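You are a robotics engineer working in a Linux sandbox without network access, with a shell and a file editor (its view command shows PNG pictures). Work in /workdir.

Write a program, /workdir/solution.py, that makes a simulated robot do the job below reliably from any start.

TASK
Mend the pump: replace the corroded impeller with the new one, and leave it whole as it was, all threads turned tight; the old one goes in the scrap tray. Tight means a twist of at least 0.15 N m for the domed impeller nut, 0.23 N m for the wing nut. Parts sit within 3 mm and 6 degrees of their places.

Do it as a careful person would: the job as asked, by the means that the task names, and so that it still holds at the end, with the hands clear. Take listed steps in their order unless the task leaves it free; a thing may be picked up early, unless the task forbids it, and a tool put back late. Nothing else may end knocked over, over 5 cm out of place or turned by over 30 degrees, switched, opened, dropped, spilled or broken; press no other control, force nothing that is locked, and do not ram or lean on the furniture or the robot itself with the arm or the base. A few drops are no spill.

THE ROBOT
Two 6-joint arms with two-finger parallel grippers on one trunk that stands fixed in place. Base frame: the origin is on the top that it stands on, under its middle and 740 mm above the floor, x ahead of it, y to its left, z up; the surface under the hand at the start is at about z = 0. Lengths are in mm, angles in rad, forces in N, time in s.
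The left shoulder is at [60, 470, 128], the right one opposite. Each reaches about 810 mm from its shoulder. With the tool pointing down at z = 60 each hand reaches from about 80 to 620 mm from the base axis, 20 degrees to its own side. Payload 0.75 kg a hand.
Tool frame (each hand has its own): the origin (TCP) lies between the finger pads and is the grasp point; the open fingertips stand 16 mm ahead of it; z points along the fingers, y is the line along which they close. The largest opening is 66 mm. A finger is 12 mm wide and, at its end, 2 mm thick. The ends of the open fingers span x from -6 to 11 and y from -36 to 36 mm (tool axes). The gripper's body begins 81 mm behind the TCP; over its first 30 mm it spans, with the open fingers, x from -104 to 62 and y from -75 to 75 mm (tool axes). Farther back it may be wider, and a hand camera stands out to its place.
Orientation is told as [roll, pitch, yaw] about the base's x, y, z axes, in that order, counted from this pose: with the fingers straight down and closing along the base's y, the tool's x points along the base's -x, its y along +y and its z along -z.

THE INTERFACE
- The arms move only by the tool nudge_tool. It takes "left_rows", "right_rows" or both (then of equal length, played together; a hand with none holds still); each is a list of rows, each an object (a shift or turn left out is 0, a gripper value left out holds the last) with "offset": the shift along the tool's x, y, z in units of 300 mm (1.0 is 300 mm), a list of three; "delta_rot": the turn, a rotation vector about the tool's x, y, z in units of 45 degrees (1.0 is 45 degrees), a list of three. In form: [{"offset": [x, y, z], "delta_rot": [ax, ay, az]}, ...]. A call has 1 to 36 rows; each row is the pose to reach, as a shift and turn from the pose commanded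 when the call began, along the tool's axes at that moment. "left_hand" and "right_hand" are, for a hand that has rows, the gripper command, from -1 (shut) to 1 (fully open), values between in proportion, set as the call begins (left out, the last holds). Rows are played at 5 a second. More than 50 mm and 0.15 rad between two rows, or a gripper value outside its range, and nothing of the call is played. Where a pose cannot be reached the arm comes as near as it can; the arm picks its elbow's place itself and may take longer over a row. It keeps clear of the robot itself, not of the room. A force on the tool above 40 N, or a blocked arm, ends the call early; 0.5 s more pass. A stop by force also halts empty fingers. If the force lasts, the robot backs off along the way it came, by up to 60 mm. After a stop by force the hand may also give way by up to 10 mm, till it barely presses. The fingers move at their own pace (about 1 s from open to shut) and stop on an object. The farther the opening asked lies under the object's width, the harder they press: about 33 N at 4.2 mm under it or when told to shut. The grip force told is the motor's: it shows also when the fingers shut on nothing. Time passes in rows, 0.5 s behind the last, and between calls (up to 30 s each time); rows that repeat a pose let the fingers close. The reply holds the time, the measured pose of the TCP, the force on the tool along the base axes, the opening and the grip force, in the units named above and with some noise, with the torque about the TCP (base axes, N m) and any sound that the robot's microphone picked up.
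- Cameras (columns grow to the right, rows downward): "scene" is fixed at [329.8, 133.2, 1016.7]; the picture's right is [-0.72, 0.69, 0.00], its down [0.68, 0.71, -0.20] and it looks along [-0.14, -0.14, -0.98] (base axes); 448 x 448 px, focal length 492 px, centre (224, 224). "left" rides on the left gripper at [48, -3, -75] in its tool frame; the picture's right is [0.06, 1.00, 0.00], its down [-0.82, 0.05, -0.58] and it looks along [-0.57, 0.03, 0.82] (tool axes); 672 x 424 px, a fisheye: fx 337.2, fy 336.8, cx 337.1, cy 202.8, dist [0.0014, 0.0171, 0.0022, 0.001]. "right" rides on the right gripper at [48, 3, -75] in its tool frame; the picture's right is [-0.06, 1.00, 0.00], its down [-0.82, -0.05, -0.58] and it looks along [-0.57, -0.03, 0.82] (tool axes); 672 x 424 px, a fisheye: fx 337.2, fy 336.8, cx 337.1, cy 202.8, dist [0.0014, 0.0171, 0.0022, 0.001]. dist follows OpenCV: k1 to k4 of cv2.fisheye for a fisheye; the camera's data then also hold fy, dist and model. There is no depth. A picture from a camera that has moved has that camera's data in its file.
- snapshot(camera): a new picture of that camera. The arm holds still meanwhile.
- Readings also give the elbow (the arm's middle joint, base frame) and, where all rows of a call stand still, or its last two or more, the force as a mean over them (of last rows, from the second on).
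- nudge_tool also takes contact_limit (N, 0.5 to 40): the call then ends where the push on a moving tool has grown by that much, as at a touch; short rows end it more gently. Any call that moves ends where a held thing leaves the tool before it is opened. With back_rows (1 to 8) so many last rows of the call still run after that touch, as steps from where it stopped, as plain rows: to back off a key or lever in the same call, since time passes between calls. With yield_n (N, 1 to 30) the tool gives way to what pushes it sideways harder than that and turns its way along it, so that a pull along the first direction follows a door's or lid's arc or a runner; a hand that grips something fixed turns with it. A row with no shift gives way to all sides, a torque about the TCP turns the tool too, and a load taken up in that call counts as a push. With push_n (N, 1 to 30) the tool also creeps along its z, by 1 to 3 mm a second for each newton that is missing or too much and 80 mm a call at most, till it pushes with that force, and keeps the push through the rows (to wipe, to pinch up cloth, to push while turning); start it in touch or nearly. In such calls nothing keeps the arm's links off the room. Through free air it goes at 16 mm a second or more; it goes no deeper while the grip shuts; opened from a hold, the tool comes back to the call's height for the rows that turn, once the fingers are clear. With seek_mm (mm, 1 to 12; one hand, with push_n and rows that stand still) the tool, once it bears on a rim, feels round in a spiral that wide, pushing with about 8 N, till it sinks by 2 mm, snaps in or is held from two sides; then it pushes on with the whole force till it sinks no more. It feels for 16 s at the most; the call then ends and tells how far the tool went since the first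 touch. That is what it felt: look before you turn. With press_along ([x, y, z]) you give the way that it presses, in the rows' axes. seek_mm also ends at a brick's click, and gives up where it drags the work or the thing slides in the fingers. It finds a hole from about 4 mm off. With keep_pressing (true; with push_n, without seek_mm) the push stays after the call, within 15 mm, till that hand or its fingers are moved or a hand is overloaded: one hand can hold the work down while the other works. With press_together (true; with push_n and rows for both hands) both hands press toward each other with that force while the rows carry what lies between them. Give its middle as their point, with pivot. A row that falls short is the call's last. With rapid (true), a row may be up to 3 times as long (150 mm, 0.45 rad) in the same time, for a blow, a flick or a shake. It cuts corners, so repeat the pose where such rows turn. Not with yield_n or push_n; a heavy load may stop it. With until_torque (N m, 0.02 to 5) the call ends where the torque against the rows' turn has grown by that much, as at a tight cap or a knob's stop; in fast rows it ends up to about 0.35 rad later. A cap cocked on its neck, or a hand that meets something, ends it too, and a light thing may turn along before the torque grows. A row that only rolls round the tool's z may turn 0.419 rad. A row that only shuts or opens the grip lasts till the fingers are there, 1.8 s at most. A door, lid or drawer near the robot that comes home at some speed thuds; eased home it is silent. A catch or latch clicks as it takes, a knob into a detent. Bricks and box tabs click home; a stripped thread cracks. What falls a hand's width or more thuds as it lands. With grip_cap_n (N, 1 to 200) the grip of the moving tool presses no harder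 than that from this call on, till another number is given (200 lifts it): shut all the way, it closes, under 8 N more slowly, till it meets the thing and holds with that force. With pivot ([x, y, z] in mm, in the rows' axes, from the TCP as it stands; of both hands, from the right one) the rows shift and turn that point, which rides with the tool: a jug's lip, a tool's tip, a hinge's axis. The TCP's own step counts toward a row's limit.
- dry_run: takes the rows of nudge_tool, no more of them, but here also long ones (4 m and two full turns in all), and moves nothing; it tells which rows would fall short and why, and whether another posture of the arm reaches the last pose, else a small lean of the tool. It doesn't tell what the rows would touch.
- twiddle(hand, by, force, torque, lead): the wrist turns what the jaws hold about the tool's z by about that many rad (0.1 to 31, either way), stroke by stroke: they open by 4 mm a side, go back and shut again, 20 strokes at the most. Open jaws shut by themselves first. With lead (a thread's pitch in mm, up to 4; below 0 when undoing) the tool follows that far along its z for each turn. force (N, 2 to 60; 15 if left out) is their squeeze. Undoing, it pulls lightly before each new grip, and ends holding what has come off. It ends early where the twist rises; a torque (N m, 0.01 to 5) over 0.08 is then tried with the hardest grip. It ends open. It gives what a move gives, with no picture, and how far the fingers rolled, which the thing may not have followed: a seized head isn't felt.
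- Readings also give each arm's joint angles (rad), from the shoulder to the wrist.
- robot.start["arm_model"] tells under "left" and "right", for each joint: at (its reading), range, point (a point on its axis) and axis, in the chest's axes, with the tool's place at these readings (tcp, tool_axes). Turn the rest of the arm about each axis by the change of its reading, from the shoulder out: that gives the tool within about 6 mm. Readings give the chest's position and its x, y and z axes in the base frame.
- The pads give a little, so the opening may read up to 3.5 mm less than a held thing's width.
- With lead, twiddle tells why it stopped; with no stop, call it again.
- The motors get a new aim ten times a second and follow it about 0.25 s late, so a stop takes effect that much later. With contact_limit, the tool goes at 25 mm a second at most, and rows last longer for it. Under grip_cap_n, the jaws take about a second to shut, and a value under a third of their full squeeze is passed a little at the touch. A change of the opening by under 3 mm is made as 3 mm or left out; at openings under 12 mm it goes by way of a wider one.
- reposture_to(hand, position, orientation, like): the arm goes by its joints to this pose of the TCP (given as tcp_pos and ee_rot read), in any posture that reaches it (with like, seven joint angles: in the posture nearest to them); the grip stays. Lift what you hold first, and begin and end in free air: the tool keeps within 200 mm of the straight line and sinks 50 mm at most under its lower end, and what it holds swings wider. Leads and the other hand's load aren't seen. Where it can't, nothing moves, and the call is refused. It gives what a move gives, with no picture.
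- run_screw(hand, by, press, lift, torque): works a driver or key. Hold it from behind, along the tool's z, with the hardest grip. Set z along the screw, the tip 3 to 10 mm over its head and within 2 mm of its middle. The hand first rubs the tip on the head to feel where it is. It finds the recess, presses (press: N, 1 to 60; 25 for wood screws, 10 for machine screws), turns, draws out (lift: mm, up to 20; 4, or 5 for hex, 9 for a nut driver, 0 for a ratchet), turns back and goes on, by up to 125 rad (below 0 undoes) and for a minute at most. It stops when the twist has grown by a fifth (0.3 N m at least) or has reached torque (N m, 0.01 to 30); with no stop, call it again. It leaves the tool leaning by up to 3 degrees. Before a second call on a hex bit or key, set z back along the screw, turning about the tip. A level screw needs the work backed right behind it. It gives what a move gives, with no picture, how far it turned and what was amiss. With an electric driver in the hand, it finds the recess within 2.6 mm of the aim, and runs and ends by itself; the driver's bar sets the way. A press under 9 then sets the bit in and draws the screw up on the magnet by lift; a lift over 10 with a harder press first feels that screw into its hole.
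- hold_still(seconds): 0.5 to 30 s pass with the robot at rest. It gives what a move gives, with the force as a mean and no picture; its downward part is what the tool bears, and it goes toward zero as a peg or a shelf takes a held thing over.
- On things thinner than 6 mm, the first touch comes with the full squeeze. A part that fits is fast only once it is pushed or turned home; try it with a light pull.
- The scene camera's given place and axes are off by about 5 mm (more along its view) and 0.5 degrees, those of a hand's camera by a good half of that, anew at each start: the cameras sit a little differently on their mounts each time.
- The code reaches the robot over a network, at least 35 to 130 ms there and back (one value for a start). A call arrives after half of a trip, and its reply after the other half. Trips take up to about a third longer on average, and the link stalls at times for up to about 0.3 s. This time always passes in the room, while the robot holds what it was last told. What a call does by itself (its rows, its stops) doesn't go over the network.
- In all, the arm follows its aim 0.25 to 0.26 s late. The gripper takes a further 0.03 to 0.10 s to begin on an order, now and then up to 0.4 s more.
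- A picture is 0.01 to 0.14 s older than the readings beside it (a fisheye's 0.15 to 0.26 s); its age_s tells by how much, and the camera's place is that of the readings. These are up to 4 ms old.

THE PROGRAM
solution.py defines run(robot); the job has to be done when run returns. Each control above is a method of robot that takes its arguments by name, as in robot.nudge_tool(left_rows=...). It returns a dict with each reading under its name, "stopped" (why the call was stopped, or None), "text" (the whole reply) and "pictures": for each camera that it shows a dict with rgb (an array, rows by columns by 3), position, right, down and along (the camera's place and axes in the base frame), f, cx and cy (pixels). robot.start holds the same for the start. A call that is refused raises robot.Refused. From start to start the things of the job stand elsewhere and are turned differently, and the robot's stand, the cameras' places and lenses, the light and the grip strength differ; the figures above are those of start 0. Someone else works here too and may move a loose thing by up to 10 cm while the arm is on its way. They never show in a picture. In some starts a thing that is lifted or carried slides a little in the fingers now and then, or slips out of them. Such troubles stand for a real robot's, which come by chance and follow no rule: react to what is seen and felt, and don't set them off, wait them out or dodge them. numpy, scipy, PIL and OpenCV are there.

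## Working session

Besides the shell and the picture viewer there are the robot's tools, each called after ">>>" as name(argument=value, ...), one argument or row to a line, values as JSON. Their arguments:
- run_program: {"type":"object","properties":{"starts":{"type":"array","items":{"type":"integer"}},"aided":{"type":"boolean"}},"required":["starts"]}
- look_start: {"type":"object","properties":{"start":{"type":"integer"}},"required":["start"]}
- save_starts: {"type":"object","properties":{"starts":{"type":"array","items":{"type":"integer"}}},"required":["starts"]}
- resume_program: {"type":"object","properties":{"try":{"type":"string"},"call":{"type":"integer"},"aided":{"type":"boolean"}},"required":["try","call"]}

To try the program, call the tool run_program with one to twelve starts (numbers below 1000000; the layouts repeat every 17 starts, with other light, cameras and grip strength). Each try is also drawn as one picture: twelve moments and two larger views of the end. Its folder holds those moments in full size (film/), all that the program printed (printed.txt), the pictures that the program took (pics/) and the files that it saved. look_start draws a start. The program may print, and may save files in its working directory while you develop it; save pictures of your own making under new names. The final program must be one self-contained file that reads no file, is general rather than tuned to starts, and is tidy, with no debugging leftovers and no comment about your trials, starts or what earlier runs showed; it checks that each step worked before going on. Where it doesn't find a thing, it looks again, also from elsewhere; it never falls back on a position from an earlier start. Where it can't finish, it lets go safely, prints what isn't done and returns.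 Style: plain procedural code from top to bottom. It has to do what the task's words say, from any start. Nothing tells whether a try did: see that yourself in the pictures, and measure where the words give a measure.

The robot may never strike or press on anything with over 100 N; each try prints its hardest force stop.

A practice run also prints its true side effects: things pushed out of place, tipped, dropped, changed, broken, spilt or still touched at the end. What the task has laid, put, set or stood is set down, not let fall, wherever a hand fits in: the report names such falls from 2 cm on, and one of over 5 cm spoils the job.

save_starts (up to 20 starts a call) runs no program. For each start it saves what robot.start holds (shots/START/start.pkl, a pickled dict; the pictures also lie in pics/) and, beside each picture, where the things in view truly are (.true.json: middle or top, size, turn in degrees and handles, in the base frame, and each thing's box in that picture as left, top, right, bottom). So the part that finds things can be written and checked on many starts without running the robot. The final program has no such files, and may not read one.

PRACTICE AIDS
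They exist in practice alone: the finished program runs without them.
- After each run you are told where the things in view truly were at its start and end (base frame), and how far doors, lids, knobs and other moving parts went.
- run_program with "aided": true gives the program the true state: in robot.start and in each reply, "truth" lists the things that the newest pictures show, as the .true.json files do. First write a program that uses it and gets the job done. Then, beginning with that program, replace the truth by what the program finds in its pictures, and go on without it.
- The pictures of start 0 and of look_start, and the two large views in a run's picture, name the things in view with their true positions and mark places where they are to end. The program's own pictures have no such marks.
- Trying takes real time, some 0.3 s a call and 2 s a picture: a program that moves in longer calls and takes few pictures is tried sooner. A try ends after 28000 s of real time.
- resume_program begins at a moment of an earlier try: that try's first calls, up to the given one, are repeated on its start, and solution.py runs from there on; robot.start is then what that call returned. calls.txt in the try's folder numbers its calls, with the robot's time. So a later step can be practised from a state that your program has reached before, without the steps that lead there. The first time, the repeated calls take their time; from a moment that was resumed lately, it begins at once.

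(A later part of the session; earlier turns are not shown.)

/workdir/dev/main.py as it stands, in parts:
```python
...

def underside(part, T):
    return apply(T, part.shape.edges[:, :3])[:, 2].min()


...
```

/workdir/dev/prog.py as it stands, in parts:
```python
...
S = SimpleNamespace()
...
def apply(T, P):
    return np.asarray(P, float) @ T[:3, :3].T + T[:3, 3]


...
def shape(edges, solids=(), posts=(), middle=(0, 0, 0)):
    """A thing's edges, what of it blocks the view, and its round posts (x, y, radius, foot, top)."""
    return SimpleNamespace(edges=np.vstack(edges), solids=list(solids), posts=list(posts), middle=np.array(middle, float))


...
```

```bash
cd /workdir/dev; cat build.sh dbg.py lg.sh xdrop.py x21.py
```

```text
#!/bin/sh
# build.sh [dbg [experiment]]
cd /workdir
cat dev/core.py dev/main.py > dev/prog.py
if [ -n "$1" ]; then cat dev/prog.py dev/dbg.py $2 > solution.py; else cp dev/prog.py solution.py; fi


# ---------------------------------------------------------------- debugging (never in the final program)
import pickle, time, traceback
np.set_printoptions(precision=1, suppress=True, linewidth=190)
RESUME = None
D = SimpleNamespace(n=0, truth={}, step=-1, depth=0, pics=0, verbose=0, last=None)
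_print = print
_log = open('log.txt', 'a', buffering=1)
def log(*a): _print(f"{D.n:4d} {S.now['t']:6.1f} " + '  ' * D.depth, *a, file=_log)
def print(*a): log('PRINT', *a); _print(f'[{D.n}]', *a)
def pose_text(T): return f'{T[:3, 3]} yaw {np.degrees(heading(T)):.1f} lean {np.degrees(np.arccos(min(abs(T[2, 2]), 1))):.1f}'
def text_of(a):
    if isinstance(a, SimpleNamespace): return getattr(a, 'name', None) or (f'pic{getattr(a, "n", "")}' if hasattr(a, 'rgb') else 'ns')
    if isinstance(a, np.ndarray): return pose_text(a) if a.shape == (4, 4) else str(a)
    if isinstance(a, (list, tuple, set)): return '[' + ', '.join(map(text_of, a)) + ']' if len(a) < 4 else f'[{len(a)}]'
    if isinstance(a, float): return f'{a:.2f}'
    if isinstance(a, dict): return ''
    return getattr(a, '__name__', None) or str(a)
def show(h):
    r = S.now
    return f"{h[0]} {pose_text(tool(h))} q6 {S.arms[h].q[5]:.2f} F {r[h+'_wrist_force']} T {r[h+'_torque']} w {r[h+'_width']} g {r[h+'_gripper_force']}"
def note_truth(reply):
    for t in reply.get('truth', []):
        if 'centre' not in t: continue
        v = (*t['centre'], t['yaw'], t.get('tilt'))
        known = D.truth.setdefault(t['name'], [])
        if v not in known[-3:]:
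            known.append(v); log('      TRUTH', t['name'], v)
class Counted:
    def __init__(self, robot): self.robot, self.start, self.Refused = robot, robot.start, robot.Refused
    def __getattr__(self, name):
        def f(**a):
            r = getattr(self.robot, name)(**a); D.n += 1
            pickle.dump((D.n, name, a, {k: v for k, v in r.items() if k not in ('pictures', 'text')}), open('replies.pkl', 'ab'))
            note_truth(r)
            more = [l for l in r['text'].split('\n') if not l.startswith(('t:', 'left', 'right', 'chest', 'stops so far'))] if name != 'snapshot' else []
            if r.get('stopped') or more: log('      !!', r.get('stopped'), more)
            return r
        return f
_wake, _list_things, _persist, _snapshot, _search, _run = wake, list_things, persist, snapshot, search, run
def wake(robot):
    if RESUME: robot.start['pictures'] = pickle.load(open('/workdir/dev/startpics.pkl', 'rb'))
    _wake(Counted(robot)); note_truth(robot.start)
def list_things():
    _list_things()
    if RESUME:
        f = open(f'/workdir/runs/{RESUME[0]}/states.pkl', 'rb')
        while True:
            n, step, st = pickle.load(f)
            if n == RESUME[1]: break
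        fresh = [vars(t) for t in S.things]
        st.setdefault('dice', S.dice); vars(S).update(st); D.n, D.skip = n, RESUME[2] if len(RESUME) > 2 else step
        for t, f in zip(S.things, fresh):
            vars(t).update({k: v for k, v in f.items() if k not in ('T', 'hand', 'held', 'lost', 'left', 'mounted', 'turn') or k not in vars(t)})
def persist(step, *a):
    D.step += 1
    if RESUME and D.step < D.skip: return
    if RESUME and D.step == D.skip and 'prepare' in globals(): prepare()
    if D.step >= globals().get('LAST', 99): raise SystemExit
    pickle.dump((D.n, D.step, {k: v for k, v in vars(S).items() if k not in ('robot', 'now')}), open('states.pkl', 'ab'))
    log(f'======== step {D.step}', step.__name__, *map(text_of, a), f'cpu {time.process_time():.0f}')
    return _persist(step, *a)
def snapshot(camera):
    pic = _snapshot(camera); pic.n = D.n
    pickle.dump({k: v for k, v in vars(pic).items() if k not in ('tones', 'grain', 'rgb', 'tints')} | dict(x=S.x.copy(), t=S.now['t']), open('pics.pkl', 'ab'))
    return pic
def search(pic, guesses, thing, reach, spread, tries=4):
    fit = _search(pic, guesses, thing, reach, spread, tries); D.last = fit
    name = next((k for k, v in globals().items() if v is thing), 'pump')
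    log(f'  fit {name} pic{getattr(pic, "n", "")} score {fit.score:.2f} n {fit.count} {pose_text(pic.pose @ fit.T)} off {untwist(inv(guesses[0]) @ fit.T, thing.middle) * [1, 1, 1, 57, 57, 57] if len(guesses) == 1 else ""}')
    if fit.count: pickle.dump((getattr(pic, 'n', 0), name, fit.T, fit.edges, fit.score), open('fits.pkl', 'ab'))
    return fit
def traced(name, enter=True, after=None):
    inner = globals()[name]
    def outer(*a, **k):
        if enter: log('>', name, *map(text_of, a)); D.depth += 1
        try: r = inner(*a, **k)
        finally: D.depth -= enter
        if after: log('<' if enter else '-', name, *([] if enter else map(text_of, a)), '=>', text_of(r), after(*a))
        return r
    outer.__name__ = name
    globals()[name] = outer
for _n in ('hunt', 'inspect', 'take', 'set_down', 'put_aside', 'unscrew', 'run_down', 'tighten_dome', 'back_off', 'release', 'hover'): traced(_n)
for _n in ('plan', 'free_spot', 'target_now', 'sweep', 'back_on_pump', 'see_loose', 'find', 'keyed_side'): traced(_n, False, lambda *a: '')
for _n in ('travel', 'press', 'comes_away'): traced(_n, False, lambda h, *a: '| ' + show(h))
traced('trim', False, lambda h, goal, w, p=(0, 0, 15): f'| miss {gap(tool(h) @ frame(p), goal @ frame(p)) * [1, 1, 1, 57, 57, 57]}')
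traced('shut_on', False, lambda h, *a: show(h))
traced('stroke', False, lambda p, *a: f'left {p.left / PI:.2f}pi ' + show(S.main))
traced('line_up', True, lambda p, *a: pose_text(inv(seat(p)) @ where(p)))
def run(robot):
    try: _run(robot)
    except SystemExit: pass
    except Exception:
        log(traceback.format_exc()); _print(traceback.format_exc()[-600:])
    pickle.dump((D.n, 99, {k: v for k, v in vars(S).items() if k not in ('robot', 'now')}), open('states.pkl', 'ab'))
    _print(f"end t {S.now['t']} calls {D.n} cpu {time.process_time():.0f}")
#!/bin/sh
# lg.sh run from to [grep -v pattern]
awk -v a=$2 -v b=$3 '$1>=a && $1<=b' /workdir/runs/$1/log.txt | sed -E "s/\{'stopped.*\} \|/|/; s/  +/ /g" | grep -v "stops so far\|TRUTH \(pump\|twenty\|scrap\)\|free_spot\|${4:-zzzz}" | cut -c1-${W:-170}
def drop_test(parts, seed, near=(0.0, 0.75)):
    rng = np.random.default_rng(seed)
    def ready(part): fetch(part, None, [S.main] if part.threaded else HANDS)
    for k, part in enumerate(parts):
        log(f'======== drop {k} {part.name}')
        pickle.dump((D.n, 50 + k, {k: v for k, v in vars(S).items() if k not in ('robot', 'now')}), open('states.pkl', 'ab'))
        try:
            _persist(ready, part)
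            hand = part.hand; s = rng.uniform(*near)
            home_spot = free_spot(part, [S.main])
            p = (1 - s) * home_spot + s * seat(part)[:3, 3]; p[2] = level(part) if s > 0.3 else rng.uniform(90, level(part))
            try: travel(hand, frame(p, tool(hand)[:3, :3]))
            except Mishap as m: print('slip on the way', m)
            if part.hand:
                part.T, part.hand, part.lost = where(part), None, True
                nudge(hand, [as_row(inv(tool(hand)) @ frame(rng.normal(0, 6, 3) * [1, 1, 0]) @ tool(hand) @ frame(R=rot([0, rng.normal(0, .06), 0])))] + [{}] * 2, 66)
            log('DROPPED at', part.T[:3, 3]); t0 = S.now['t']
            _persist(ready, part)
            print(f'drop {k} {part.name}: recovered in {S.now["t"] - t0:.0f} s', [v for n, v in D.truth.items() if part.name.split()[0] in n][0][-1])
            _persist(put_aside, part, [S.main])
        except Failed as f:
            print(f'drop {k} {part.name}: FAILED {f}')
            pickle.dump((D.n, 80 + k, {k: v for k, v in vars(S).items() if k not in ('robot', 'now')}), open('states.pkl', 'ab'))
            try: _persist(clear_away)
            except Failed: raise SystemExit
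    raise SystemExit
def drop_test(parts, seed, near=(0.0, 0.75)):
    rng = np.random.default_rng(seed)
    def ready(part): fetch(part, None, [S.main] if part.threaded else HANDS)
    for k, part in enumerate(parts):
        log(f'======== drop {k} {part.name}')
        pickle.dump((D.n, 50 + k, {k: v for k, v in vars(S).items() if k not in ('robot', 'now')}), open('states.pkl', 'ab'))
        try:
            _persist(ready, part)
            hand = part.hand; s = rng.uniform(*near)
            home_spot = free_spot(part, [S.main])
            p = (1 - s) * home_spot + s * seat(part)[:3, 3]; p[2] = level(part) if s > 0.3 else rng.uniform(90, level(part))
            try: travel(hand, frame(p, tool(hand)[:3, :3]))
            except Mishap as m: print('slip on the way', m)
            if part.hand:
                part.T, part.hand, part.lost = where(part), None, True
                nudge(hand, [as_row(inv(tool(hand)) @ frame(rng.normal(0, 6, 3) * [1, 1, 0]) @ tool(hand) @ frame(R=rot([0, rng.normal(0, .06), 0])))] + [{}] * 2, 66)
            log('DROPPED at', part.T[:3, 3]); t0 = S.now['t']
            _persist(ready, part)
            print(f'drop {k} {part.name}: recovered in {S.now["t"] - t0:.0f} s', [v for n, v in D.truth.items() if part.name.split()[0] in n][0][-1])
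            _persist(put_aside, part, [S.main])
        except Failed as f:
            print(f'drop {k} {part.name}: FAILED {f}')
            pickle.dump((D.n, 80 + k, {k: v for k, v in vars(S).items() if k not in ('robot', 'now')}), open('states.pkl', 'ab'))
            try: _persist(clear_away)
            except Failed: raise SystemExit
    raise SystemExit
RESUME = ('026_start0', 291, 5)
def prepare(): drop_test([S.dome, S.wings[0], S.dome, S.wings[1]] * 2, 2, (0.1, 1.0))
```

```bash
cd /workdir/dev; ./build.sh dbg
```

```text
(no output)
```

>>> run_program(
  starts=[1,2],
  aided=true,
)

```text
start 1: the program ran to its end; ended at 496 s after 251 calls; force stops 16, the hardest at 57 N; side effects: pm casing is still touched; picture: runs/031_start1/film.png
truly, at the start (base frame, mm): new impeller middle [209.0, -68.0, 10.0], turned 82.0 degrees; blue pump casing middle [172.0, 70.0, 125.0], turned -90.0 degrees; domed impeller nut middle [160.0, 70.0, 136.0], turned -90.0 degrees; wing nut middle [160.0, 128.0, 138.0], turned -90.0 degrees; wing nut middle [160.0, 12.0, 138.0], turned -90.0 degrees; corroded impeller middle [160.0, 70.0, 117.0], turned -90.0 degrees; scrap top [262.0, -269.0, 4.0], turned -115.0 degrees; pump leaflet middle [464.0, 76.0, 133.0], turned -100.0 degrees; scrap tray middle [262.0, -269.0, 16.0], turned -115.0 degrees; twenty tooth gear middle [400.0, 350.0, 10.0], turned -82.0 degrees
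truly, at the end (base frame, mm): new impeller middle [209.0, -68.0, 10.0], turned 82.0 degrees; blue pump casing middle [71.0, 230.0, 29.0], turned -91.0 degrees; domed impeller nut middle [160.0, 70.0, 136.0], turned -90.0 degrees; wing nut middle [259.0, 238.0, 11.0], turned 88.0 degrees; corroded impeller middle [160.0, 70.0, 117.0], turned -90.0 degrees; scrap top [262.0, -269.0, 4.0], turned -115.0 degrees; scrap tray middle [262.0, -269.0, 16.0], turned -115.0 degrees; twenty tooth gear middle [400.0, 350.0, 10.0], turned -82.0 degrees; pump leaflet middle [464.0, 76.0, 133.0], turned -100.0 degrees
 readings are from after the stop); the commanded pose is now the measured one.
[208] Mishap: stopped in row 5 (left hand): the force on the tool passed its limit at 48 N (the readings are from after the stop); the commanded pose is now the measured one.
[212] Mishap: stopped in row 5 (left hand): the force on the tool passed its limit at 46 N (the readings are from after the stop); the commanded pose is now the measured one.
[216] Mishap: stopped in row 5 (left hand): the force on the tool passed its limit at 47 N (the readings are from after the stop); the commanded pose is now the measured one.
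[220] Mishap: stopped in row 5 (left hand): the force on the tool passed its limit at 47 N (the readings are from after the stop); the commanded pose is now the measured one.
[220] Stopped: it went wrong too often. Not done: take the casing off; take the domed nut off; put the corroded impeller in the scrap tray; fit the new impeller; screw the domed nut on; put the casing back; screw a wing nut on; screw a wing nut on.
[223] Mishap: stopped in row 5 (left hand): the force on the tool passed its limit at 57 N (the readings are from after the stop); the commanded pose is now the measured one.
[227] Mishap: stopped in row 4 (left hand): the force on the tool passed its limit at 40 N (the readings are from after the stop); the commanded pose is now the measured one.
[231] Mishap: stopped in row 5 (left hand): the force on the tool passed its limit at 47 N (the readings are from after the stop); the commanded pose is now the measured one.
[235] Mishap: stopped in row 5 (left hand): the force on the tool passed its limit at 57 N (the readings are from after the stop); the commanded pose is now the measured one.
[239] Mishap: stopped in row 4 (left hand): the force on the tool passed its limit at 40 N (the readings are from after the stop); the commanded pose is now the measured one.
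[243] Mishap: stopped in row 5 (left hand): the force on the tool passed its limit at 46 N (the readings are from after the stop); the commanded pose is now the measured one.
[247] Mishap: stopped in row 5 (left hand): the force on the tool passed its limit at 50 N (the readings are from after the stop); the commanded pose is now the measured one.
[251] Mishap: stopped in row 4 (left hand): the force on the tool passed its limit at 40 N (the readings are from after the stop); the commanded pose is now the measured one.
[251] The hands could not be taken clear.
end t 495.7 calls 251 cpu 48

start 2: the program ran to its end; ended at 499 s after 262 calls; force stops 16, the hardest at 60 N; side effects: pm casing is still touched; picture: runs/031_start2/film.png
truly, at the start (base frame, mm): new impeller middle [239.0, 283.0, 10.0], turned 107.0 degrees; blue pump casing middle [128.0, -20.0, 125.0], turned 90.0 degrees; domed impeller nut middle [140.0, -20.0, 136.0], turned 90.0 degrees; wing nut middle [140.0, -78.0, 138.0], turned 90.0 degrees; wing nut middle [140.0, 38.0, 138.0], turned 90.0 degrees; corroded impeller middle [140.0, -20.0, 117.0], turned 90.0 degrees; scrap top [67.0, 224.0, 4.0], turned 106.0 degrees; scrap tray middle [67.0, 224.0, 16.0], turned 106.0 degrees
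truly, at the end (base frame, mm): new impeller middle [239.0, 283.0, 10.0], turned 107.0 degrees; blue pump casing middle [44.0, -193.0, 29.0], turned 91.0 degrees; domed impeller nut middle [140.0, -20.0, 136.0], turned 90.0 degrees; wing nut middle [199.0, -297.0, 11.0], turned -88.0 degrees; wing nut middle [247.0, -174.0, 11.0], turned -88.0 degrees; corroded impeller middle [140.0, -20.0, 117.0], turned 90.0 degrees; scrap top [67.0, 224.0, 4.0], turned 106.0 degrees; twenty tooth gear middle [-100.0, -300.0, 10.0], turned 98.0 degrees; pump leaflet middle [-176.0, 78.0, 133.0], turned 89.0 degrees; scrap tray middle [67.0, 224.0, 16.0], turned 106.0 degrees
e from after the stop); the commanded pose is now the measured one.
[219] Mishap: stopped in row 5 (right hand): the force on the tool passed its limit at 46 N (the readings are from after the stop); the commanded pose is now the measured one.
[223] Mishap: stopped in row 5 (right hand): the force on the tool passed its limit at 47 N (the readings are from after the stop); the commanded pose is now the measured one.
[227] Mishap: stopped in row 6 (right hand): the force on the tool passed its limit at 46 N (the readings are from after the stop); the commanded pose is now the measured one.
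[231] Mishap: stopped in row 5 (right hand): the force on the tool passed its limit at 46 N (the readings are from after the stop); the commanded pose is now the measured one.
[231] Stopped: it went wrong too often. Not done: take the casing off; take the domed nut off; put the corroded impeller in the scrap tray; fit the new impeller; screw the domed nut on; put the casing back; screw a wing nut on; screw a wing nut on.
[234] Mishap: stopped in row 6 (right hand): the force on the tool passed its limit at 60 N (the readings are from after the stop); the commanded pose is now the measured one.
[238] Mishap: stopped in row 5 (right hand): the force on the tool passed its limit at 46 N (the readings are from after the stop); the commanded pose is now the measured one.
[242] Mishap: stopped in row 5 (right hand): the force on the tool passed its limit at 52 N (the readings are from after the stop); the commanded pose is now the measured one.
[246] Mishap: stopped in row 5 (right hand): the force on the tool passed its limit at 50 N (the readings are from after the stop); the commanded pose is now the measured one.
[250] Mishap: stopped in row 5 (right hand): the force on the tool passed its limit at 49 N (the readings are from after the stop); the commanded pose is now the measured one.
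[254] Mishap: stopped in row 5 (right hand): the force on the tool passed its limit at 56 N (the readings are from after the stop); the commanded pose is now the measured one.
[258] Mishap: stopped in row 5 (right hand): the force on the tool passed its limit at 46 N (the readings are from after the stop); the commanded pose is now the measured one.
[262] Mishap: stopped in row 5 (right hand): the force on the tool passed its limit at 47 N (the readings are from after the stop); the commanded pose is now the measured one.
[262] The hands could not be taken clear.
end t 498.6 calls 262 cpu 32
```

```bash
cd /workdir/dev; W=230 ./lg.sh 031_start1 150 200; echo; W=230 ./lg.sh 031_start2 165 200
```

```text
 154 322.2 - trim left [159.5 129.1 152.3] yaw -89.2 lean 0.0 1.00 => None | miss [-0.8 0.2 0.1 0.1 0.3 0.1]
 155 323.8 - shut_on left 15.70 => None l [160.4 128.6 152.1] yaw -89.4 lean 0.4 q6 -0.31 F [0.3, -0.5, 0.2] T [-0.01, 0.03, 0.0] w 15.5 g 32.7
 156 323.8 TRUTH wing nut (160.0, 128.0, 145.0, 92.0, 0)
 156 326.2 - stroke wing nut -3.15 => 0.05 left 11.04pi l [160.4 129.4 152.6] yaw 90.6 lean 0.3 q6 2.83 F [-1.0, 1.8, 0.5] T [0.06, -0.03, -0.05] w 15.5 g 33.1
 158 331.2 - shut_on left 15.70 => None l [160.1 129.6 153. ] yaw -88.0 lean 0.2 q6 -0.29 F [0.4, -1.0, 0.5] T [0.05, 0.07, -0.09] w 15.5 g 33.0
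 159 331.2 TRUTH wing nut (160.0, 128.0, 146.0, -87.0, 0)
 159 331.2 TRUTH wing nut (259.0, 238.0, 11.0, 88.0, 0)
 159 333.7 - stroke wing nut -3.15 => 0.05 left 12.04pi l [160.3 128.7 153.9] yaw 92.3 lean 0.3 q6 2.86 F [1.7, -1.3, -0.7] T [0.07, -0.03, -0.05] w 15.5 g 33.0
 161 335.9 - comes_away left => False | l [160.2 128.7 153.9] yaw 92.6 lean 0.3 q6 2.86 F [1.5, -0.7, 0.5] T [0.03, 0.05, -0.01] w 15.5 g 32.8
 162 335.9 TRUTH wing nut (160.0, 128.0, 145.0, -87.0, 0)
 163 340.9 - shut_on left 15.70 => None l [160.2 128.2 154.2] yaw -88.6 lean 0.5 q6 -0.30 F [-0.4, -0.7, -1.1] T [0.02, -0.03, -0.01] w 15.8 g 32.5
 164 340.9 TRUTH wing nut (160.0, 128.0, 146.0, 93.0, 1)
 164 343.4 - stroke wing nut -3.15 => 0.03 left 13.04pi l [160.3 129.7 154.2] yaw 91.6 lean 0.2 q6 2.85 F [-0.5, 1.7, -0.5] T [0.03, -0.02, -0.03] w 15.8 g 32.9
 165 343.4 TRUTH wing nut (160.0, 127.0, 149.0, 93.0, 1)
 165 343.4 TRUTH wing nut (259.0, 238.0, 11.0, 88.0, 0)
 165 344.8 - comes_away left => True | l [160.2 129.4 157.9] yaw 91.8 lean 0.2 q6 2.85 F [0.6, 0.1, -1.9] T [0.0, 0.01, -0.01] w 15.8 g 33.2
 166 344.8 TRUTH wing nut (160.0, 127.0, 160.0, 93.0, 1)
 167 346.6 fit WING_NUT pic167 score 0.58 n 165 [160.2 128.4 148.7] yaw -86.2 lean 0.4 off [ 1. -0.1 -0.8 0.3 -0.1 3.1]
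 167 346.6 fit WING_NUT pic167 score 0.60 n 159 [160.3 128.5 148.6] yaw -86.2 lean 0.7 off 
 167 346.6 - target_now wing nut [280. 160. 0.] => [280. 160. 0.] yaw -90.0 lean 0.0 
 167 346.6 > put_aside wing nut [left]
 167 346.6 - target_now wing nut [240. 330. 0.] => [240. 330. 0.] yaw -120.0 lean 0.0 
 167 346.6 > hover wing nut [240. 330. 0.] yaw -120.0 lean 0.0 60
 168 346.6 TRUTH wing nut (240.0, 328.0, 69.0, 60.0, 1)
 168 351.9 - travel left [240.7 330.7 79.8] yaw 58.0 lean 0.3 => None | l [239.7 329.7 78.3] yaw 58.1 lean 0.9 q6 1.61 F [-0.2, 0.3, 1.0] T [0.0, 0.0, 0.02] w 15.8 g 33.3
 169 351.9 fit WING_NUT pic169 score 0.60 n 173 [239. 328.9 59.2] yaw -119.1 lean 1.0 off [ 0.2 0.2 0.6 -0.6 0.2 0.7]
 169 351.9 fit WING_NUT pic169 score 0.61 n 169 [238.6 328.9 59.4] yaw -119.0 lean 1.8 off 
 169 351.9 > set_down wing nut [240. 330. 0.] yaw -120.0 lean 0.0
 169 351.9 > hover wing nut [240. 330. 0.] yaw -120.0 lean 0.0 14
 170 351.9 TRUTH wing nut (241.0, 328.0, 24.0, 58.0, 1)
 170 351.9 TRUTH wing nut (259.0, 238.0, 11.0, 88.0, 0)
 170 353.9 - travel left [240.6 331.1 33.2] yaw 57.3 lean 0.3 => None | l [240.7 330.2 33.2] yaw 57.1 lean 0.4 q6 1.60 F [0.1, -1.4, 0.1] T [0.0, 0.04, 0.05] w 15.8 g 33.4
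 171 353.9 fit WING_NUT pic171 score 0.58 n 174 [240.3 328.9 14. ] yaw -120.3 lean 0.4 off [-0.1 -0.1 -0.1 -0.2 -0. -0.1]
 171 353.9 fit WING_NUT pic171 score 0.59 n 173 [240.2 328.9 14.2] yaw -120.2 lean 0.7 off 
 172 353.9 TRUTH wing nut (241.0, 327.0, 15.0, 58.0, 1)
 173 355.6 TRUTH wing nut (242.0, 326.0, 11.0, 58.0, 1)
 174 357.1 TRUTH wing nut (242.0, 326.0, 11.0, 59.0, 0)
 174 357.1 TRUTH wing nut (259.0, 238.0, 11.0, 88.0, 0)
 174 358.5 - press left 4.50 => None | l [242.1 328.9 20.1] yaw 57.2 lean 0.2 q6 1.62 F [-4.3, 4.4, 20.5] T [0.15, 0.13, -0.04] w 15.8 g 32.7
 174 358.5 > release wing nut
 178 363.1 fit WING_NUT pic178 score 0.00 n 0 [259.1 239.3 0.8] yaw 89.9 lean 0.0 off [ 0. -0. 0. -0. 0. -0.]
 178 363.1 fit IMPELLER pic178 score 0.00 n 0 [211.4 -66.5 2.5] yaw 83.5 lean 0.0 off [0. 0. 0. 0. 0. 0.]
 178 363.1 fit WING_NUT pic178 score 0.67 n 200 [241.2 327.3 1.2] yaw -121.2 lean 0.5 off [ 0.6 0.2 0.2 -0.3 -0.4 -1. ]
 178 363.1 - see_loose pic178 wing nut => True 
 178 363.1 ======== step 3 lay_aside casing cpu 19
 178 363.1 - plan casing left [ 60. 230. 0.] => [ns, 1.09] 
 178 363.1 > take casing left ns
 179 370.1 - travel left [162.9 71.2 181. ] yaw 0.8 lean 0.0 55 => None | l [161. 73.2 178.6] yaw 1.1 lean 1.3 q6 1.31 F [0.5, -0.6, 1.4] T [0.04, 0.03, -0.01] w 54.7 g 0.1
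 180 370.1 fit pump pic180 score 0.67 n 290 [160.3 71.5 -0.4] yaw -89.2 lean 0.2 off [-0. 0.3 -0.4 -0.1 0.2 0. ]
 181 371.9 - travel left [163. 71.1 163. ] yaw 0.8 lean 0.0 55 => None | l [165.1 71.1 162.2] yaw 1.0 lean 0.4 q6 1.29 F [0.2, -0.2, 0.5] T [0.04, -0.03, 0.02] w 54.7 g 0.0
 182 371.9 fit pump pic182 score 0.65 n 253 [160.8 71.2 -0.1] yaw -89.1 lean 0.1 off [-0. 0.4 -0.1 -0. 0.1 0.1]
 186 376.7 - trim left [162.9 71. 147. ] yaw 0.8 lean 0.0 1.00 => None | miss [ 0.5 0.1 0.1 0.2 -0.3 0. ]
 187 378.3 - shut_on left 35.30 2.50 => None l [161.6 71.3 146.8] yaw 0.8 lean 0.4 q6 1.29 F [-0.9, 1.5, -1.5] T [-0.02, 0.01, 0.02] w 35.1 g 33.3
 188 378.3 fit CASING pic188 score 0.61 n 230 [160.8 71. 96.2] yaw -89.2 lean 0.2 off [-0.4 0.2 0.3 0. 0.2 -0. ]
 188 378.3 fit CASING pic188 score 0.61 n 230 [160.8 71. 96.2] yaw -89.2 lean 0.2 off 
 189 378.3 TRUTH blue pump casing (172.0, 70.0, 171.0, -90.0, 1)
 189 382.2 - target_now casing [ 60. 230. 0.] => [ 60. 230. -28.7] yaw -90.0 lean 0.0 
 189 382.2 > put_aside casing [left]
 189 382.2 - target_now casing [ 60. 230. 0.] => [ 60. 230. -28.7] yaw -90.0 lean 0.0 
 189 382.2 > hover casing [ 60. 230. -28.7] yaw -90.0 lean 0.0 60
 190 382.2 TRUTH blue pump casing (72.0, 230.0, 59.0, -91.0, 0)
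 190 387.6 - travel left [ 60.9 230. 81.8] yaw 0.0 lean 0.5 => None | l [ 61.7 231.3 81. ] yaw -0.2 lean 0.2 q6 1.52 F [0.6, 0.0, -1.9] T [0.04, 0.06, 0.03] w 35.1 g 32.8
 191 387.6 fit CASING pic191 score 0.62 n 231 [ 61.1 230.8 30.5] yaw -90.0 lean 0.6 off [ 0. -0.2 0. 0.2 0.1 0.2]
 191 387.6 fit CASING pic191 score 0.62 n 231 [ 61.1 230.9 30.5] yaw -90.0 lean 0.6 off 
 191 387.6 > set_down casing [ 60. 230. -28.7] yaw -90.0 lean 0.0
 191 387.6 > hover casing [ 60. 230. -28.7] yaw -90.0 lean 0.0 14
 192 387.6 TRUTH blue pump casing (72.0, 227.0, 29.0, -91.0, 0)
 192 387.6 !! stopped in row 6 (left hand): the force on the tool passed its limit at 46 N (the readings are from after the stop); the commanded pose is now the measured one ['stopped in row 6 (left hand): the force on the tool pa
 192 389.6 PRINT Mishap: stopped in row 6 (left hand): the force on the tool passed its limit at 46 N (the readings are from after the stop); the commanded pose is now the measured one.
 192 389.6 > back_off
 193 389.6 TRUTH blue pump casing (72.0, 230.0, 77.0, -91.0, 0)
 193 392.4 - target_now casing [ 60. 230. 0.] => [ 60. 230. -28.7] yaw -90.0 lean 0.0 
 193 392.4 > put_aside casing [left]
 193 392.4 - target_now casing [ 60. 230. 0.] => [ 60. 230. -28.7] yaw -90.0 lean 0.0 
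 193 392.4 > hover casing [ 60. 230. -28.7] yaw -90.0 lean 0.0 60
 194 392.4 TRUTH blue pump casing (71.0, 232.0, 60.0, -91.0, 1)
 194 395.2 - travel left [ 61.1 230. 81.8] yaw -0.2 lean 0.7 => None | l [ 60.6 233. 78.6] yaw 0.0 lean 0.7 q6 1.51 F [-1.4, -0.4, -3.0] T [0.0, 0.01, 0.01] w 35.3 g 33.2
 195 395.2 fit CASING pic195 score 0.64 n 229 [ 59.3 233.4 30.8] yaw -89.7 lean 1.3 off [ 0.1 0.1 2.8 -0.2 0.8 0. ]
 195 395.2 fit CASING pic195 score 0.64 n 229 [ 59.3 233.4 30.8] yaw -89.7 lean 1.4 off 
 195 395.2 > set_down casing [ 60. 230. -28.7] yaw -90.0 lean 0.0
 195 395.2 > hover casing [ 60. 230. -28.7] yaw -90.0 lean 0.0 14
 196 395.2 TRUTH blue pump casing (72.0, 229.0, 29.0, -91.0, 0)
 196 395.2 !! stopped in row 6 (left hand): the force on the tool passed its limit at 51 N (the readings are from after the stop); the commanded pose is now the measured one ['stopped in row 6 (left hand): the force on the tool pa
 196 397.1 PRINT Mishap: stopped in row 6 (left hand): the force on the tool passed its limit at 51 N (the readings are from after the stop); the commanded pose is now the measured one.
 196 397.1 > back_off
 197 397.1 TRUTH blue pump casing (72.0, 231.0, 78.0, -91.0, 0)
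 197 400.0 - target_now casing [ 60. 230. 0.] => [ 60. 230. -28.7] yaw -90.0 lean 0.0 
 197 400.0 > put_aside casing [left]
 197 400.0 - target_now casing [ 60. 230. 0.] => [ 60. 230. -28.7] yaw -90.0 lean 0.0 
 197 400.0 > hover casing [ 60. 230. -28.7] yaw -90.0 lean 0.0 60
 198 400.0 TRUTH blue pump casing (72.0, 232.0, 58.0, -91.0, 0)
 198 403.0 - travel left [ 61. 230.2 79. ] yaw -0.2 lean 1.2 => None | l [ 60.9 232.9 76.7] yaw -0.5 lean 0.5 q6 1.50 F [0.0, 0.2, -1.9] T [0.07, -0.02, -0.05] w 35.3 g 33.5
 199 403.0 fit CASING pic199 score 0.63 n 230 [ 59.9 232.9 29.1] yaw -90.3 lean 0.7 off [-0. 0. 0.1 0. -0.1 -0. ]
 199 403.0 fit CASING pic199 score 0.63 n 229 [ 59.9 232.9 29.1] yaw -90.3 lean 0.7 off 
 199 403.0 > set_down casing [ 60. 230. -28.7] yaw -90.0 lean 0.0
 199 403.0 > hover casing [ 60. 230. -28.7] yaw -90.0 lean 0.0 14
 200 403.0 TRUTH blue pump casing (71.0, 230.0, 29.0, -91.0, 0)
 200 403.0 !! stopped in row 4 (left hand): the force on the tool passed its limit at 40 N (the readings are from after the stop); the commanded pose is now the measured one ['stopped in row 4 (left hand): the force on the tool pa
 200 404.7 PRINT Mishap: stopped in row 4 (left hand): the force on the tool passed its limit at 40 N (the readings are from after the stop); the commanded pose is now the measured one.
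 200 404.7 > back_off

 165 335.6 TRUTH wing nut (140.0, -78.0, 144.0, 90.0, 0)
 165 338.1 - stroke wing nut -3.15 => 0.02 left 10.02pi r [146.1 -78.1 152.3] yaw 89.0 lean 0.4 q6 -0.21 F [-0.4, 0.9, -2.0] T [0.06, -0.03, -0.02] w 15.7 g 33.0
 166 338.1 TRUTH wing nut (140.0, -78.0, 144.0, 91.0, 0)
 167 343.1 - shut_on right 15.70 => None r [146.1 -78.4 152.7] yaw -90.2 lean 0.3 q6 2.92 F [-0.3, 0.5, 1.2] T [-0.01, 0.01, -0.05] w 15.4 g 33.0
 168 343.1 TRUTH wing nut (140.0, -78.0, 145.0, -89.0, 0)
 168 343.1 TRUTH wing nut (247.0, -174.0, 11.0, -88.0, 0)
 168 345.5 - stroke wing nut -3.15 => 0.07 left 11.02pi r [146.1 -79.3 153.4] yaw 89.9 lean 0.2 q6 -0.23 F [0.1, 0.7, 1.4] T [-0.05, 0.09, -0.07] w 15.4 g 33.1
 170 350.5 - shut_on right 15.70 => None r [146. -78.7 153.5] yaw -90.3 lean 0.5 q6 2.92 F [0.2, 2.8, -0.6] T [-0.01, 0.17, -0.07] w 15.4 g 33.1
 171 350.5 TRUTH wing nut (140.0, -78.0, 145.0, 91.0, 0)
 171 352.9 - stroke wing nut -3.15 => 0.03 left 12.03pi r [146.3 -79.4 154.1] yaw 89.5 lean 0.5 q6 -0.22 F [0.6, -2.9, 0.0] T [0.03, 0.25, -0.03] w 15.4 g 32.5
 172 352.9 TRUTH wing nut (140.0, -78.0, 146.0, 92.0, 0)
 173 354.3 TRUTH wing nut (140.0, -78.0, 145.0, 92.0, 0)
 173 354.3 TRUTH wing nut (247.0, -174.0, 11.0, -88.0, 0)
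 173 355.1 - comes_away right => False | r [146.3 -79.4 154.1] yaw 90.4 lean 0.4 q6 -0.23 F [-0.2, -2.7, -0.3] T [0.01, 0.07, 0.03] w 15.4 g 33.0
 174 355.1 TRUTH wing nut (140.0, -78.0, 145.0, 91.0, 0)
 175 360.1 - shut_on right 15.70 => None r [146.3 -79.2 154.2] yaw -91.1 lean 0.6 q6 2.94 F [0.0, 1.8, 0.3] T [0.02, 0.01, 0.0] w 15.7 g 33.3
 176 360.1 TRUTH wing nut (140.0, -78.0, 146.0, -88.0, 1)
 176 362.6 - stroke wing nut -3.15 => 0.03 left 13.03pi r [146.3 -78.9 154.5] yaw 89.2 lean 0.6 q6 -0.21 F [0.0, 1.4, 0.4] T [0.03, -0.06, -0.03] w 15.7 g 33.1
 177 362.6 TRUTH wing nut (140.0, -79.0, 149.0, -88.0, 1)
 177 362.6 TRUTH wing nut (247.0, -174.0, 11.0, -88.0, 0)
 177 364.0 - comes_away right => True | r [146. -79.2 157.6] yaw 89.8 lean 0.8 q6 -0.22 F [0.2, -0.1, -1.1] T [0.03, 0.0, 0.0] w 15.7 g 33.2
 178 364.0 TRUTH wing nut (140.0, -79.0, 160.0, -88.0, 1)
 179 365.8 fit WING_NUT pic179 score 0.57 n 153 [147. -81.1 150.4] yaw 91.8 lean 1.0 off [-1. 0. 0.4 0.2 -0.2 3.6]
 179 365.8 fit WING_NUT pic179 score 0.58 n 153 [147. -81.1 150.5] yaw 91.8 lean 1.2 off 
 179 365.8 - target_now wing nut [ 210. -310. 0.] => [ 210. -310. 0.] yaw 90.0 lean 0.0 
 179 365.8 > put_aside wing nut [right]
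 179 365.8 - target_now wing nut [ 200. -300. 0.] => [ 200. -300. 0.] yaw 90.0 lean 0.0 
 179 365.8 > hover wing nut [ 200. -300. 0.] yaw 90.0 lean 0.0 60
 180 365.8 TRUTH wing nut (197.0, -295.0, 70.0, -90.0, 1)
 180 370.6 - travel right [ 200.1 -298.9 78.6] yaw 88.0 lean 0.2 => None | r [ 198.8 -297.6 79.7] yaw 87.3 lean 0.3 q6 -0.65 F [0.4, 0.2, 0.7] T [0.0, -0.01, 0.0] w 15.7 g 33.5
 181 370.6 fit WING_NUT pic181 score 0.61 n 152 [ 199.3 -299.1 61.4] yaw 89.1 lean 0.7 off [ 0. -0.1 0.1 0.2 -0.1 -0.2]
 181 370.6 fit WING_NUT pic181 score 0.61 n 152 [ 199.3 -299.1 61.4] yaw 89.1 lean 0.8 off 
 181 370.6 > set_down wing nut [ 200. -300. 0.] yaw 90.0 lean 0.0
 181 370.6 > hover wing nut [ 200. -300. 0.] yaw 90.0 lean 0.0 14
 182 370.6 TRUTH wing nut (197.0, -296.0, 22.0, -89.0, 0)
 182 370.6 TRUTH wing nut (247.0, -174.0, 11.0, -88.0, 0)
 182 372.8 - travel right [ 199.9 -298.9 32.6] yaw 88.2 lean 0.4 => None | r [ 199.2 -297.9 31.3] yaw 88.6 lean 0.3 q6 -0.66 F [0.1, 0.6, 0.4] T [0.01, 0.0, -0.04] w 15.7 g 33.1
 183 372.8 fit WING_NUT pic183 score 0.57 n 152 [ 199.7 -299.5 12.7] yaw 90.0 lean 0.3 off [ 0. -0.1 -0.2 0.2 0.1 -0.5]
 183 372.8 fit WING_NUT pic183 score 0.58 n 152 [ 199.7 -299.5 12.7] yaw 90.0 lean 0.4 off 
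 184 372.8 TRUTH wing nut (199.0, -297.0, 13.0, -89.0, 1)
 185 374.6 TRUTH wing nut (199.0, -297.0, 11.0, -89.0, 0)
 186 376.0 TRUTH wing nut (199.0, -296.0, 11.0, -89.0, 0)
 186 376.0 TRUTH wing nut (247.0, -174.0, 11.0, -88.0, 0)
 186 377.4 - press right 4.50 => None | r [ 200.7 -298.7 19.1] yaw 89.0 lean 0.5 q6 -0.67 F [-7.0, -3.9, 21.4] T [-0.12, 0.21, 0.0] w 15.7 g 32.8
 186 377.4 > release wing nut
 187 377.4 TRUTH wing nut (199.0, -297.0, 11.0, -88.0, 0)
 190 381.6 fit WING_NUT pic190 score 0.67 n 193 [ 252.2 -178.2 0.5] yaw 89.9 lean 0.9 off [-0.3 0.8 0.7 -0.7 -0.6 -0.8]
 190 381.6 fit IMPELLER pic190 score 0.00 n 0 [251.7 282.1 1.8] yaw 104.4 lean 0.0 off [ 0. -0. 0. 0. 0. 0.]
 190 381.6 fit WING_NUT pic190 score 0.60 n 182 [ 202. -300.3 0.4] yaw 90.9 lean 0.3 off [-0.3 -0.9 -0.2 -0.2 0.2 0.3]
 190 381.6 - see_loose pic190 wing nut => True 
 190 381.6 ======== step 3 lay_aside casing cpu 20
 190 381.6 - plan casing right [ 60. -190. 0.] => [ns, 1.10] 
 190 381.6 > take casing right ns
 191 387.8 - travel right [150.8 -21.2 181. ] yaw -1.3 lean 0.0 55 => None | r [154.9 -22.4 176. ] yaw -1.4 lean 1.2 q6 1.38 F [0.0, 0.3, 0.5] T [-0.03, 0.03, 0.01] w 54.6 g 0.0
 192 387.8 fit pump pic192 score 0.70 n 232 [148.6 -21.7 -0. ] yaw 88.8 lean 0.4 off [-0.3 0.7 -0. -0.4 0.1 0.1]
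 193 389.1 - travel right [150.7 -21.2 163. ] yaw -1.3 lean 0.0 55 => None | r [151.5 -21.8 162. ] yaw -1.6 lean 0.2 q6 1.39 F [0.3, 3.7, 0.9] T [-0.04, -0.03, 0.01] w 54.6 g 0.0
 194 389.1 fit pump pic194 score 0.69 n 230 [148.7 -21.1 0.2] yaw 88.7 lean 0.4 off [ 0.1 0.4 0.2 -0.4 0. 0. ]
 197 393.1 - trim right [150.6 -21.3 147. ] yaw -1.4 lean 0.0 1.00 => None | miss [ 0.2 0.5 0.9 0.1 0.1 -0.5]
 198 394.7 - shut_on right 35.30 2.50 => None r [150. -21.4 146.3] yaw -0.6 lean 0.1 q6 1.37 F [-0.7, -2.4, 0.4] T [0.01, -0.05, -0.02] w 35.3 g 32.8
 199 394.7 fit CASING pic199 score 0.64 n 208 [147.7 -21.2 96.2] yaw 88.9 lean 0.4 off [-0. 0.5 0.1 -0.4 0. 0.3]
 199 394.7 fit CASING pic199 score 0.63 n 210 [147.7 -21.2 96.2] yaw 88.9 lean 0.4 off 
 200 394.7 TRUTH blue pump casing (128.0, -20.0, 171.0, 90.0, 0)
 200 398.7 - target_now casing [ 60. -190. 0.] => [ 60. -190. -28.7] yaw 90.0 lean 0.0 
 200 398.7 > put_aside casing [right]
 200 398.7 - target_now casing [ 60. -190. 0.] => [ 60. -190. -28.7] yaw 90.0 lean 0.0 
 200 398.7 > hover casing [ 60. -190. -28.7] yaw 90.0 lean 0.0 60
```

View /workdir/runs/031_start1/film.png

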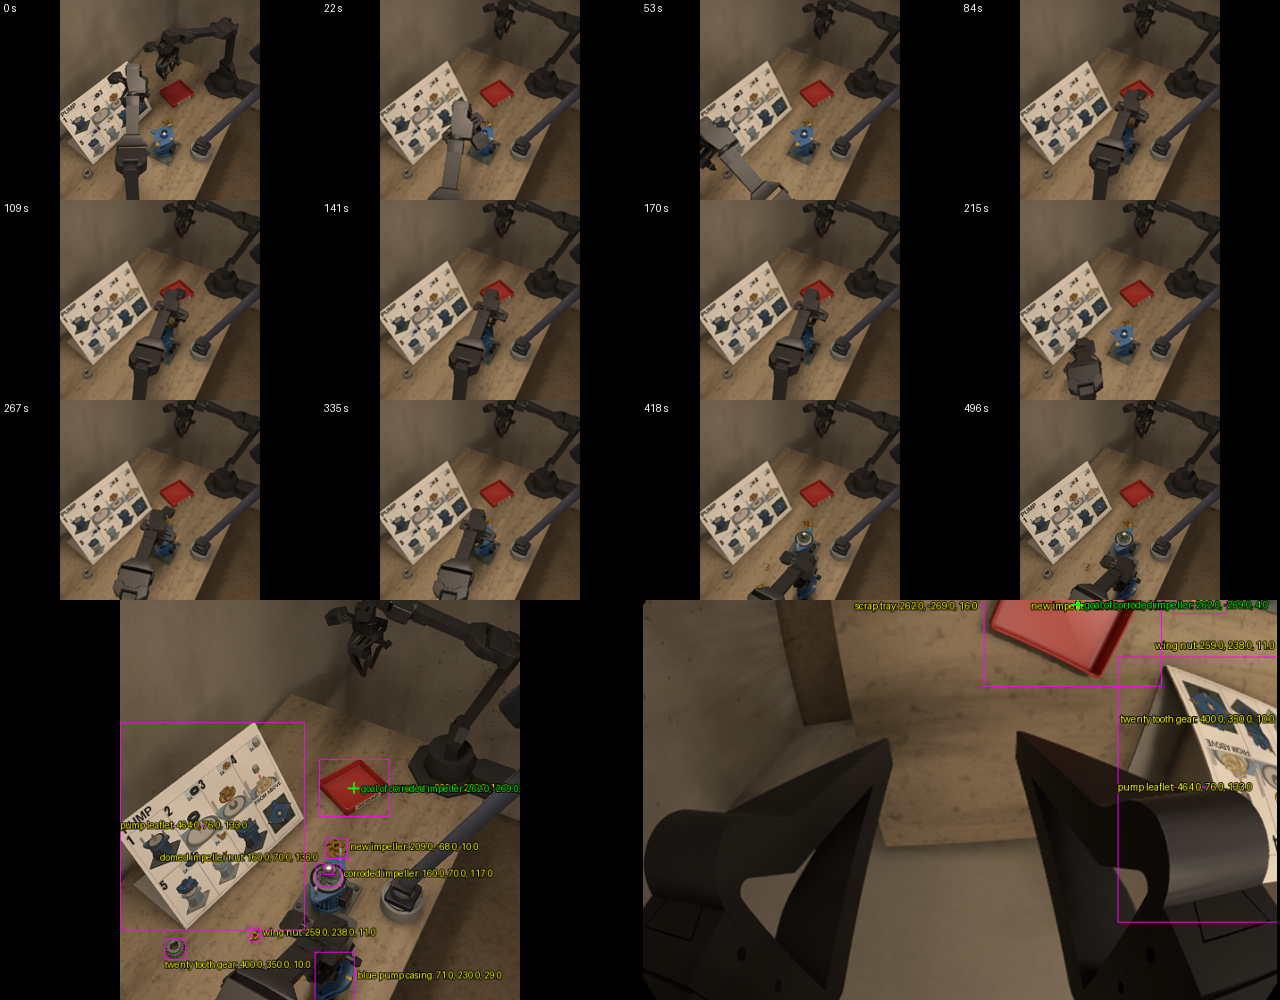

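```bash
cd /workdir/dev; python - <<'E'
s=open('main.py').read()
s=s.replace("""def underside(part, T):
    return apply(T, part.shape.edges[:, :3])[:, 2].min()
""","""def underside(part, T):
    return apply(T, part.bulk if part is S.casing else part.shape.edges[:, :3])[:, 2].min()
""")
open('main.py','w').write(s)
E
grep -n "underside\|shape.edges" main.py; cat s6.py; ./build.sh dbg
```

```text
231:    spokes = apply(T, thing.shape.edges[::3, :3]) - centre
243:            view.blocks = view.blocks + [solid(apply(T, other.shape.edges[::3, :3]), margin)]
597:def underside(part, T):
598:    return apply(T, part.bulk if part is S.casing else part.shape.edges[:, :3])[:, 2].min()
604:    return points[points[:, 2] > underside(part, T) + 2]
628:            T[:3, 3] -= [*apply(T, part.shape.middle)[:2], underside(part, T)]
650:        P = apply(upright([0, 0, 0], -yaw) @ T, part.shape.edges[:, :3])
660:    if abs(underside(part, source)) < 4:
661:        source = raised(source, -underside(part, source))
from o2 import *
ims = []
for k in map(int, sys.argv[1:]):
    pics, truth = old_survey(k); list_things(); S.robot_bulk = robot_bulk(); t0 = time.time()
    pics = pics[-1:] + pics[:-1]; learn_wood(pics); ok = find_pump(pics[1:])
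    S.main = min(HANDS, key=lambda hand: norm(shoulder(hand) - pump_pose()[:3, 3]))
    t = truth['domed impeller nut']; msg = f"{k} pump {ok} {(S.x[28:30] - t['centre'][:2]).round()} {np.degrees(wrap(S.x[30] - np.radians(t['yaw']))):.1f}"
    for th in (S.tray, S.new):
        th.lost = not find(th, pics); t = truth[th.name]
        msg += f" | {th.name} " + ('LOST' if th.lost else f"{(th.T[:3, 3] - [*t['centre'][:2], 0]).round()} {np.degrees(wrap(heading(th.T) - np.radians(t['yaw']), th.period)):.0f}")
    map_bench(pics); msg += f' {time.time() - t0:.1f}s'; t0 = time.time()
    S.new.T = upright([*S.new.T[:2, 3]] + [0], np.radians(truth['new impeller']['yaw']))
    marks = []
    for part in (*S.wings, S.casing, S.dome):
        p = free_spot(part, [S.main]); msg += f' {p[:2].astype(int)}'
        if part is S.casing: w = plan(part, S.main, p)[0]; msg += f' casing {w and round(np.degrees(heading(w.T)))}'
        part.T, part.mounted = upright(p), False; marks.append((p, part.room))
    for part, spot in ((S.old, apply(S.tray.T, [0, 0, 4])), (S.new, None)):
        for hand in HANDS:
            w, cost = plan(part, hand, spot); msg += f" {part.name[:3]} {hand[0]} {w and (float(round(lean(w.T @ frame(R=DOWN)), 2)), round(float(cost), 1))}"
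        if part is S.old: part.mounted, part.T = False, upright(spot)
    print(msg, f'{time.time() - t0:.1f}s', flush=True); ims.append(draw_map(marks, f'{k} {S.main}'))
    pickle.dump({k: v for k, v in vars(S).items()}, open(f'/tmp/parked{k}.pkl', 'wb'))
sheet(ims, 3 if len(ims) < 10 else 5, f'/tmp/m{sys.argv[1]}.png')
```

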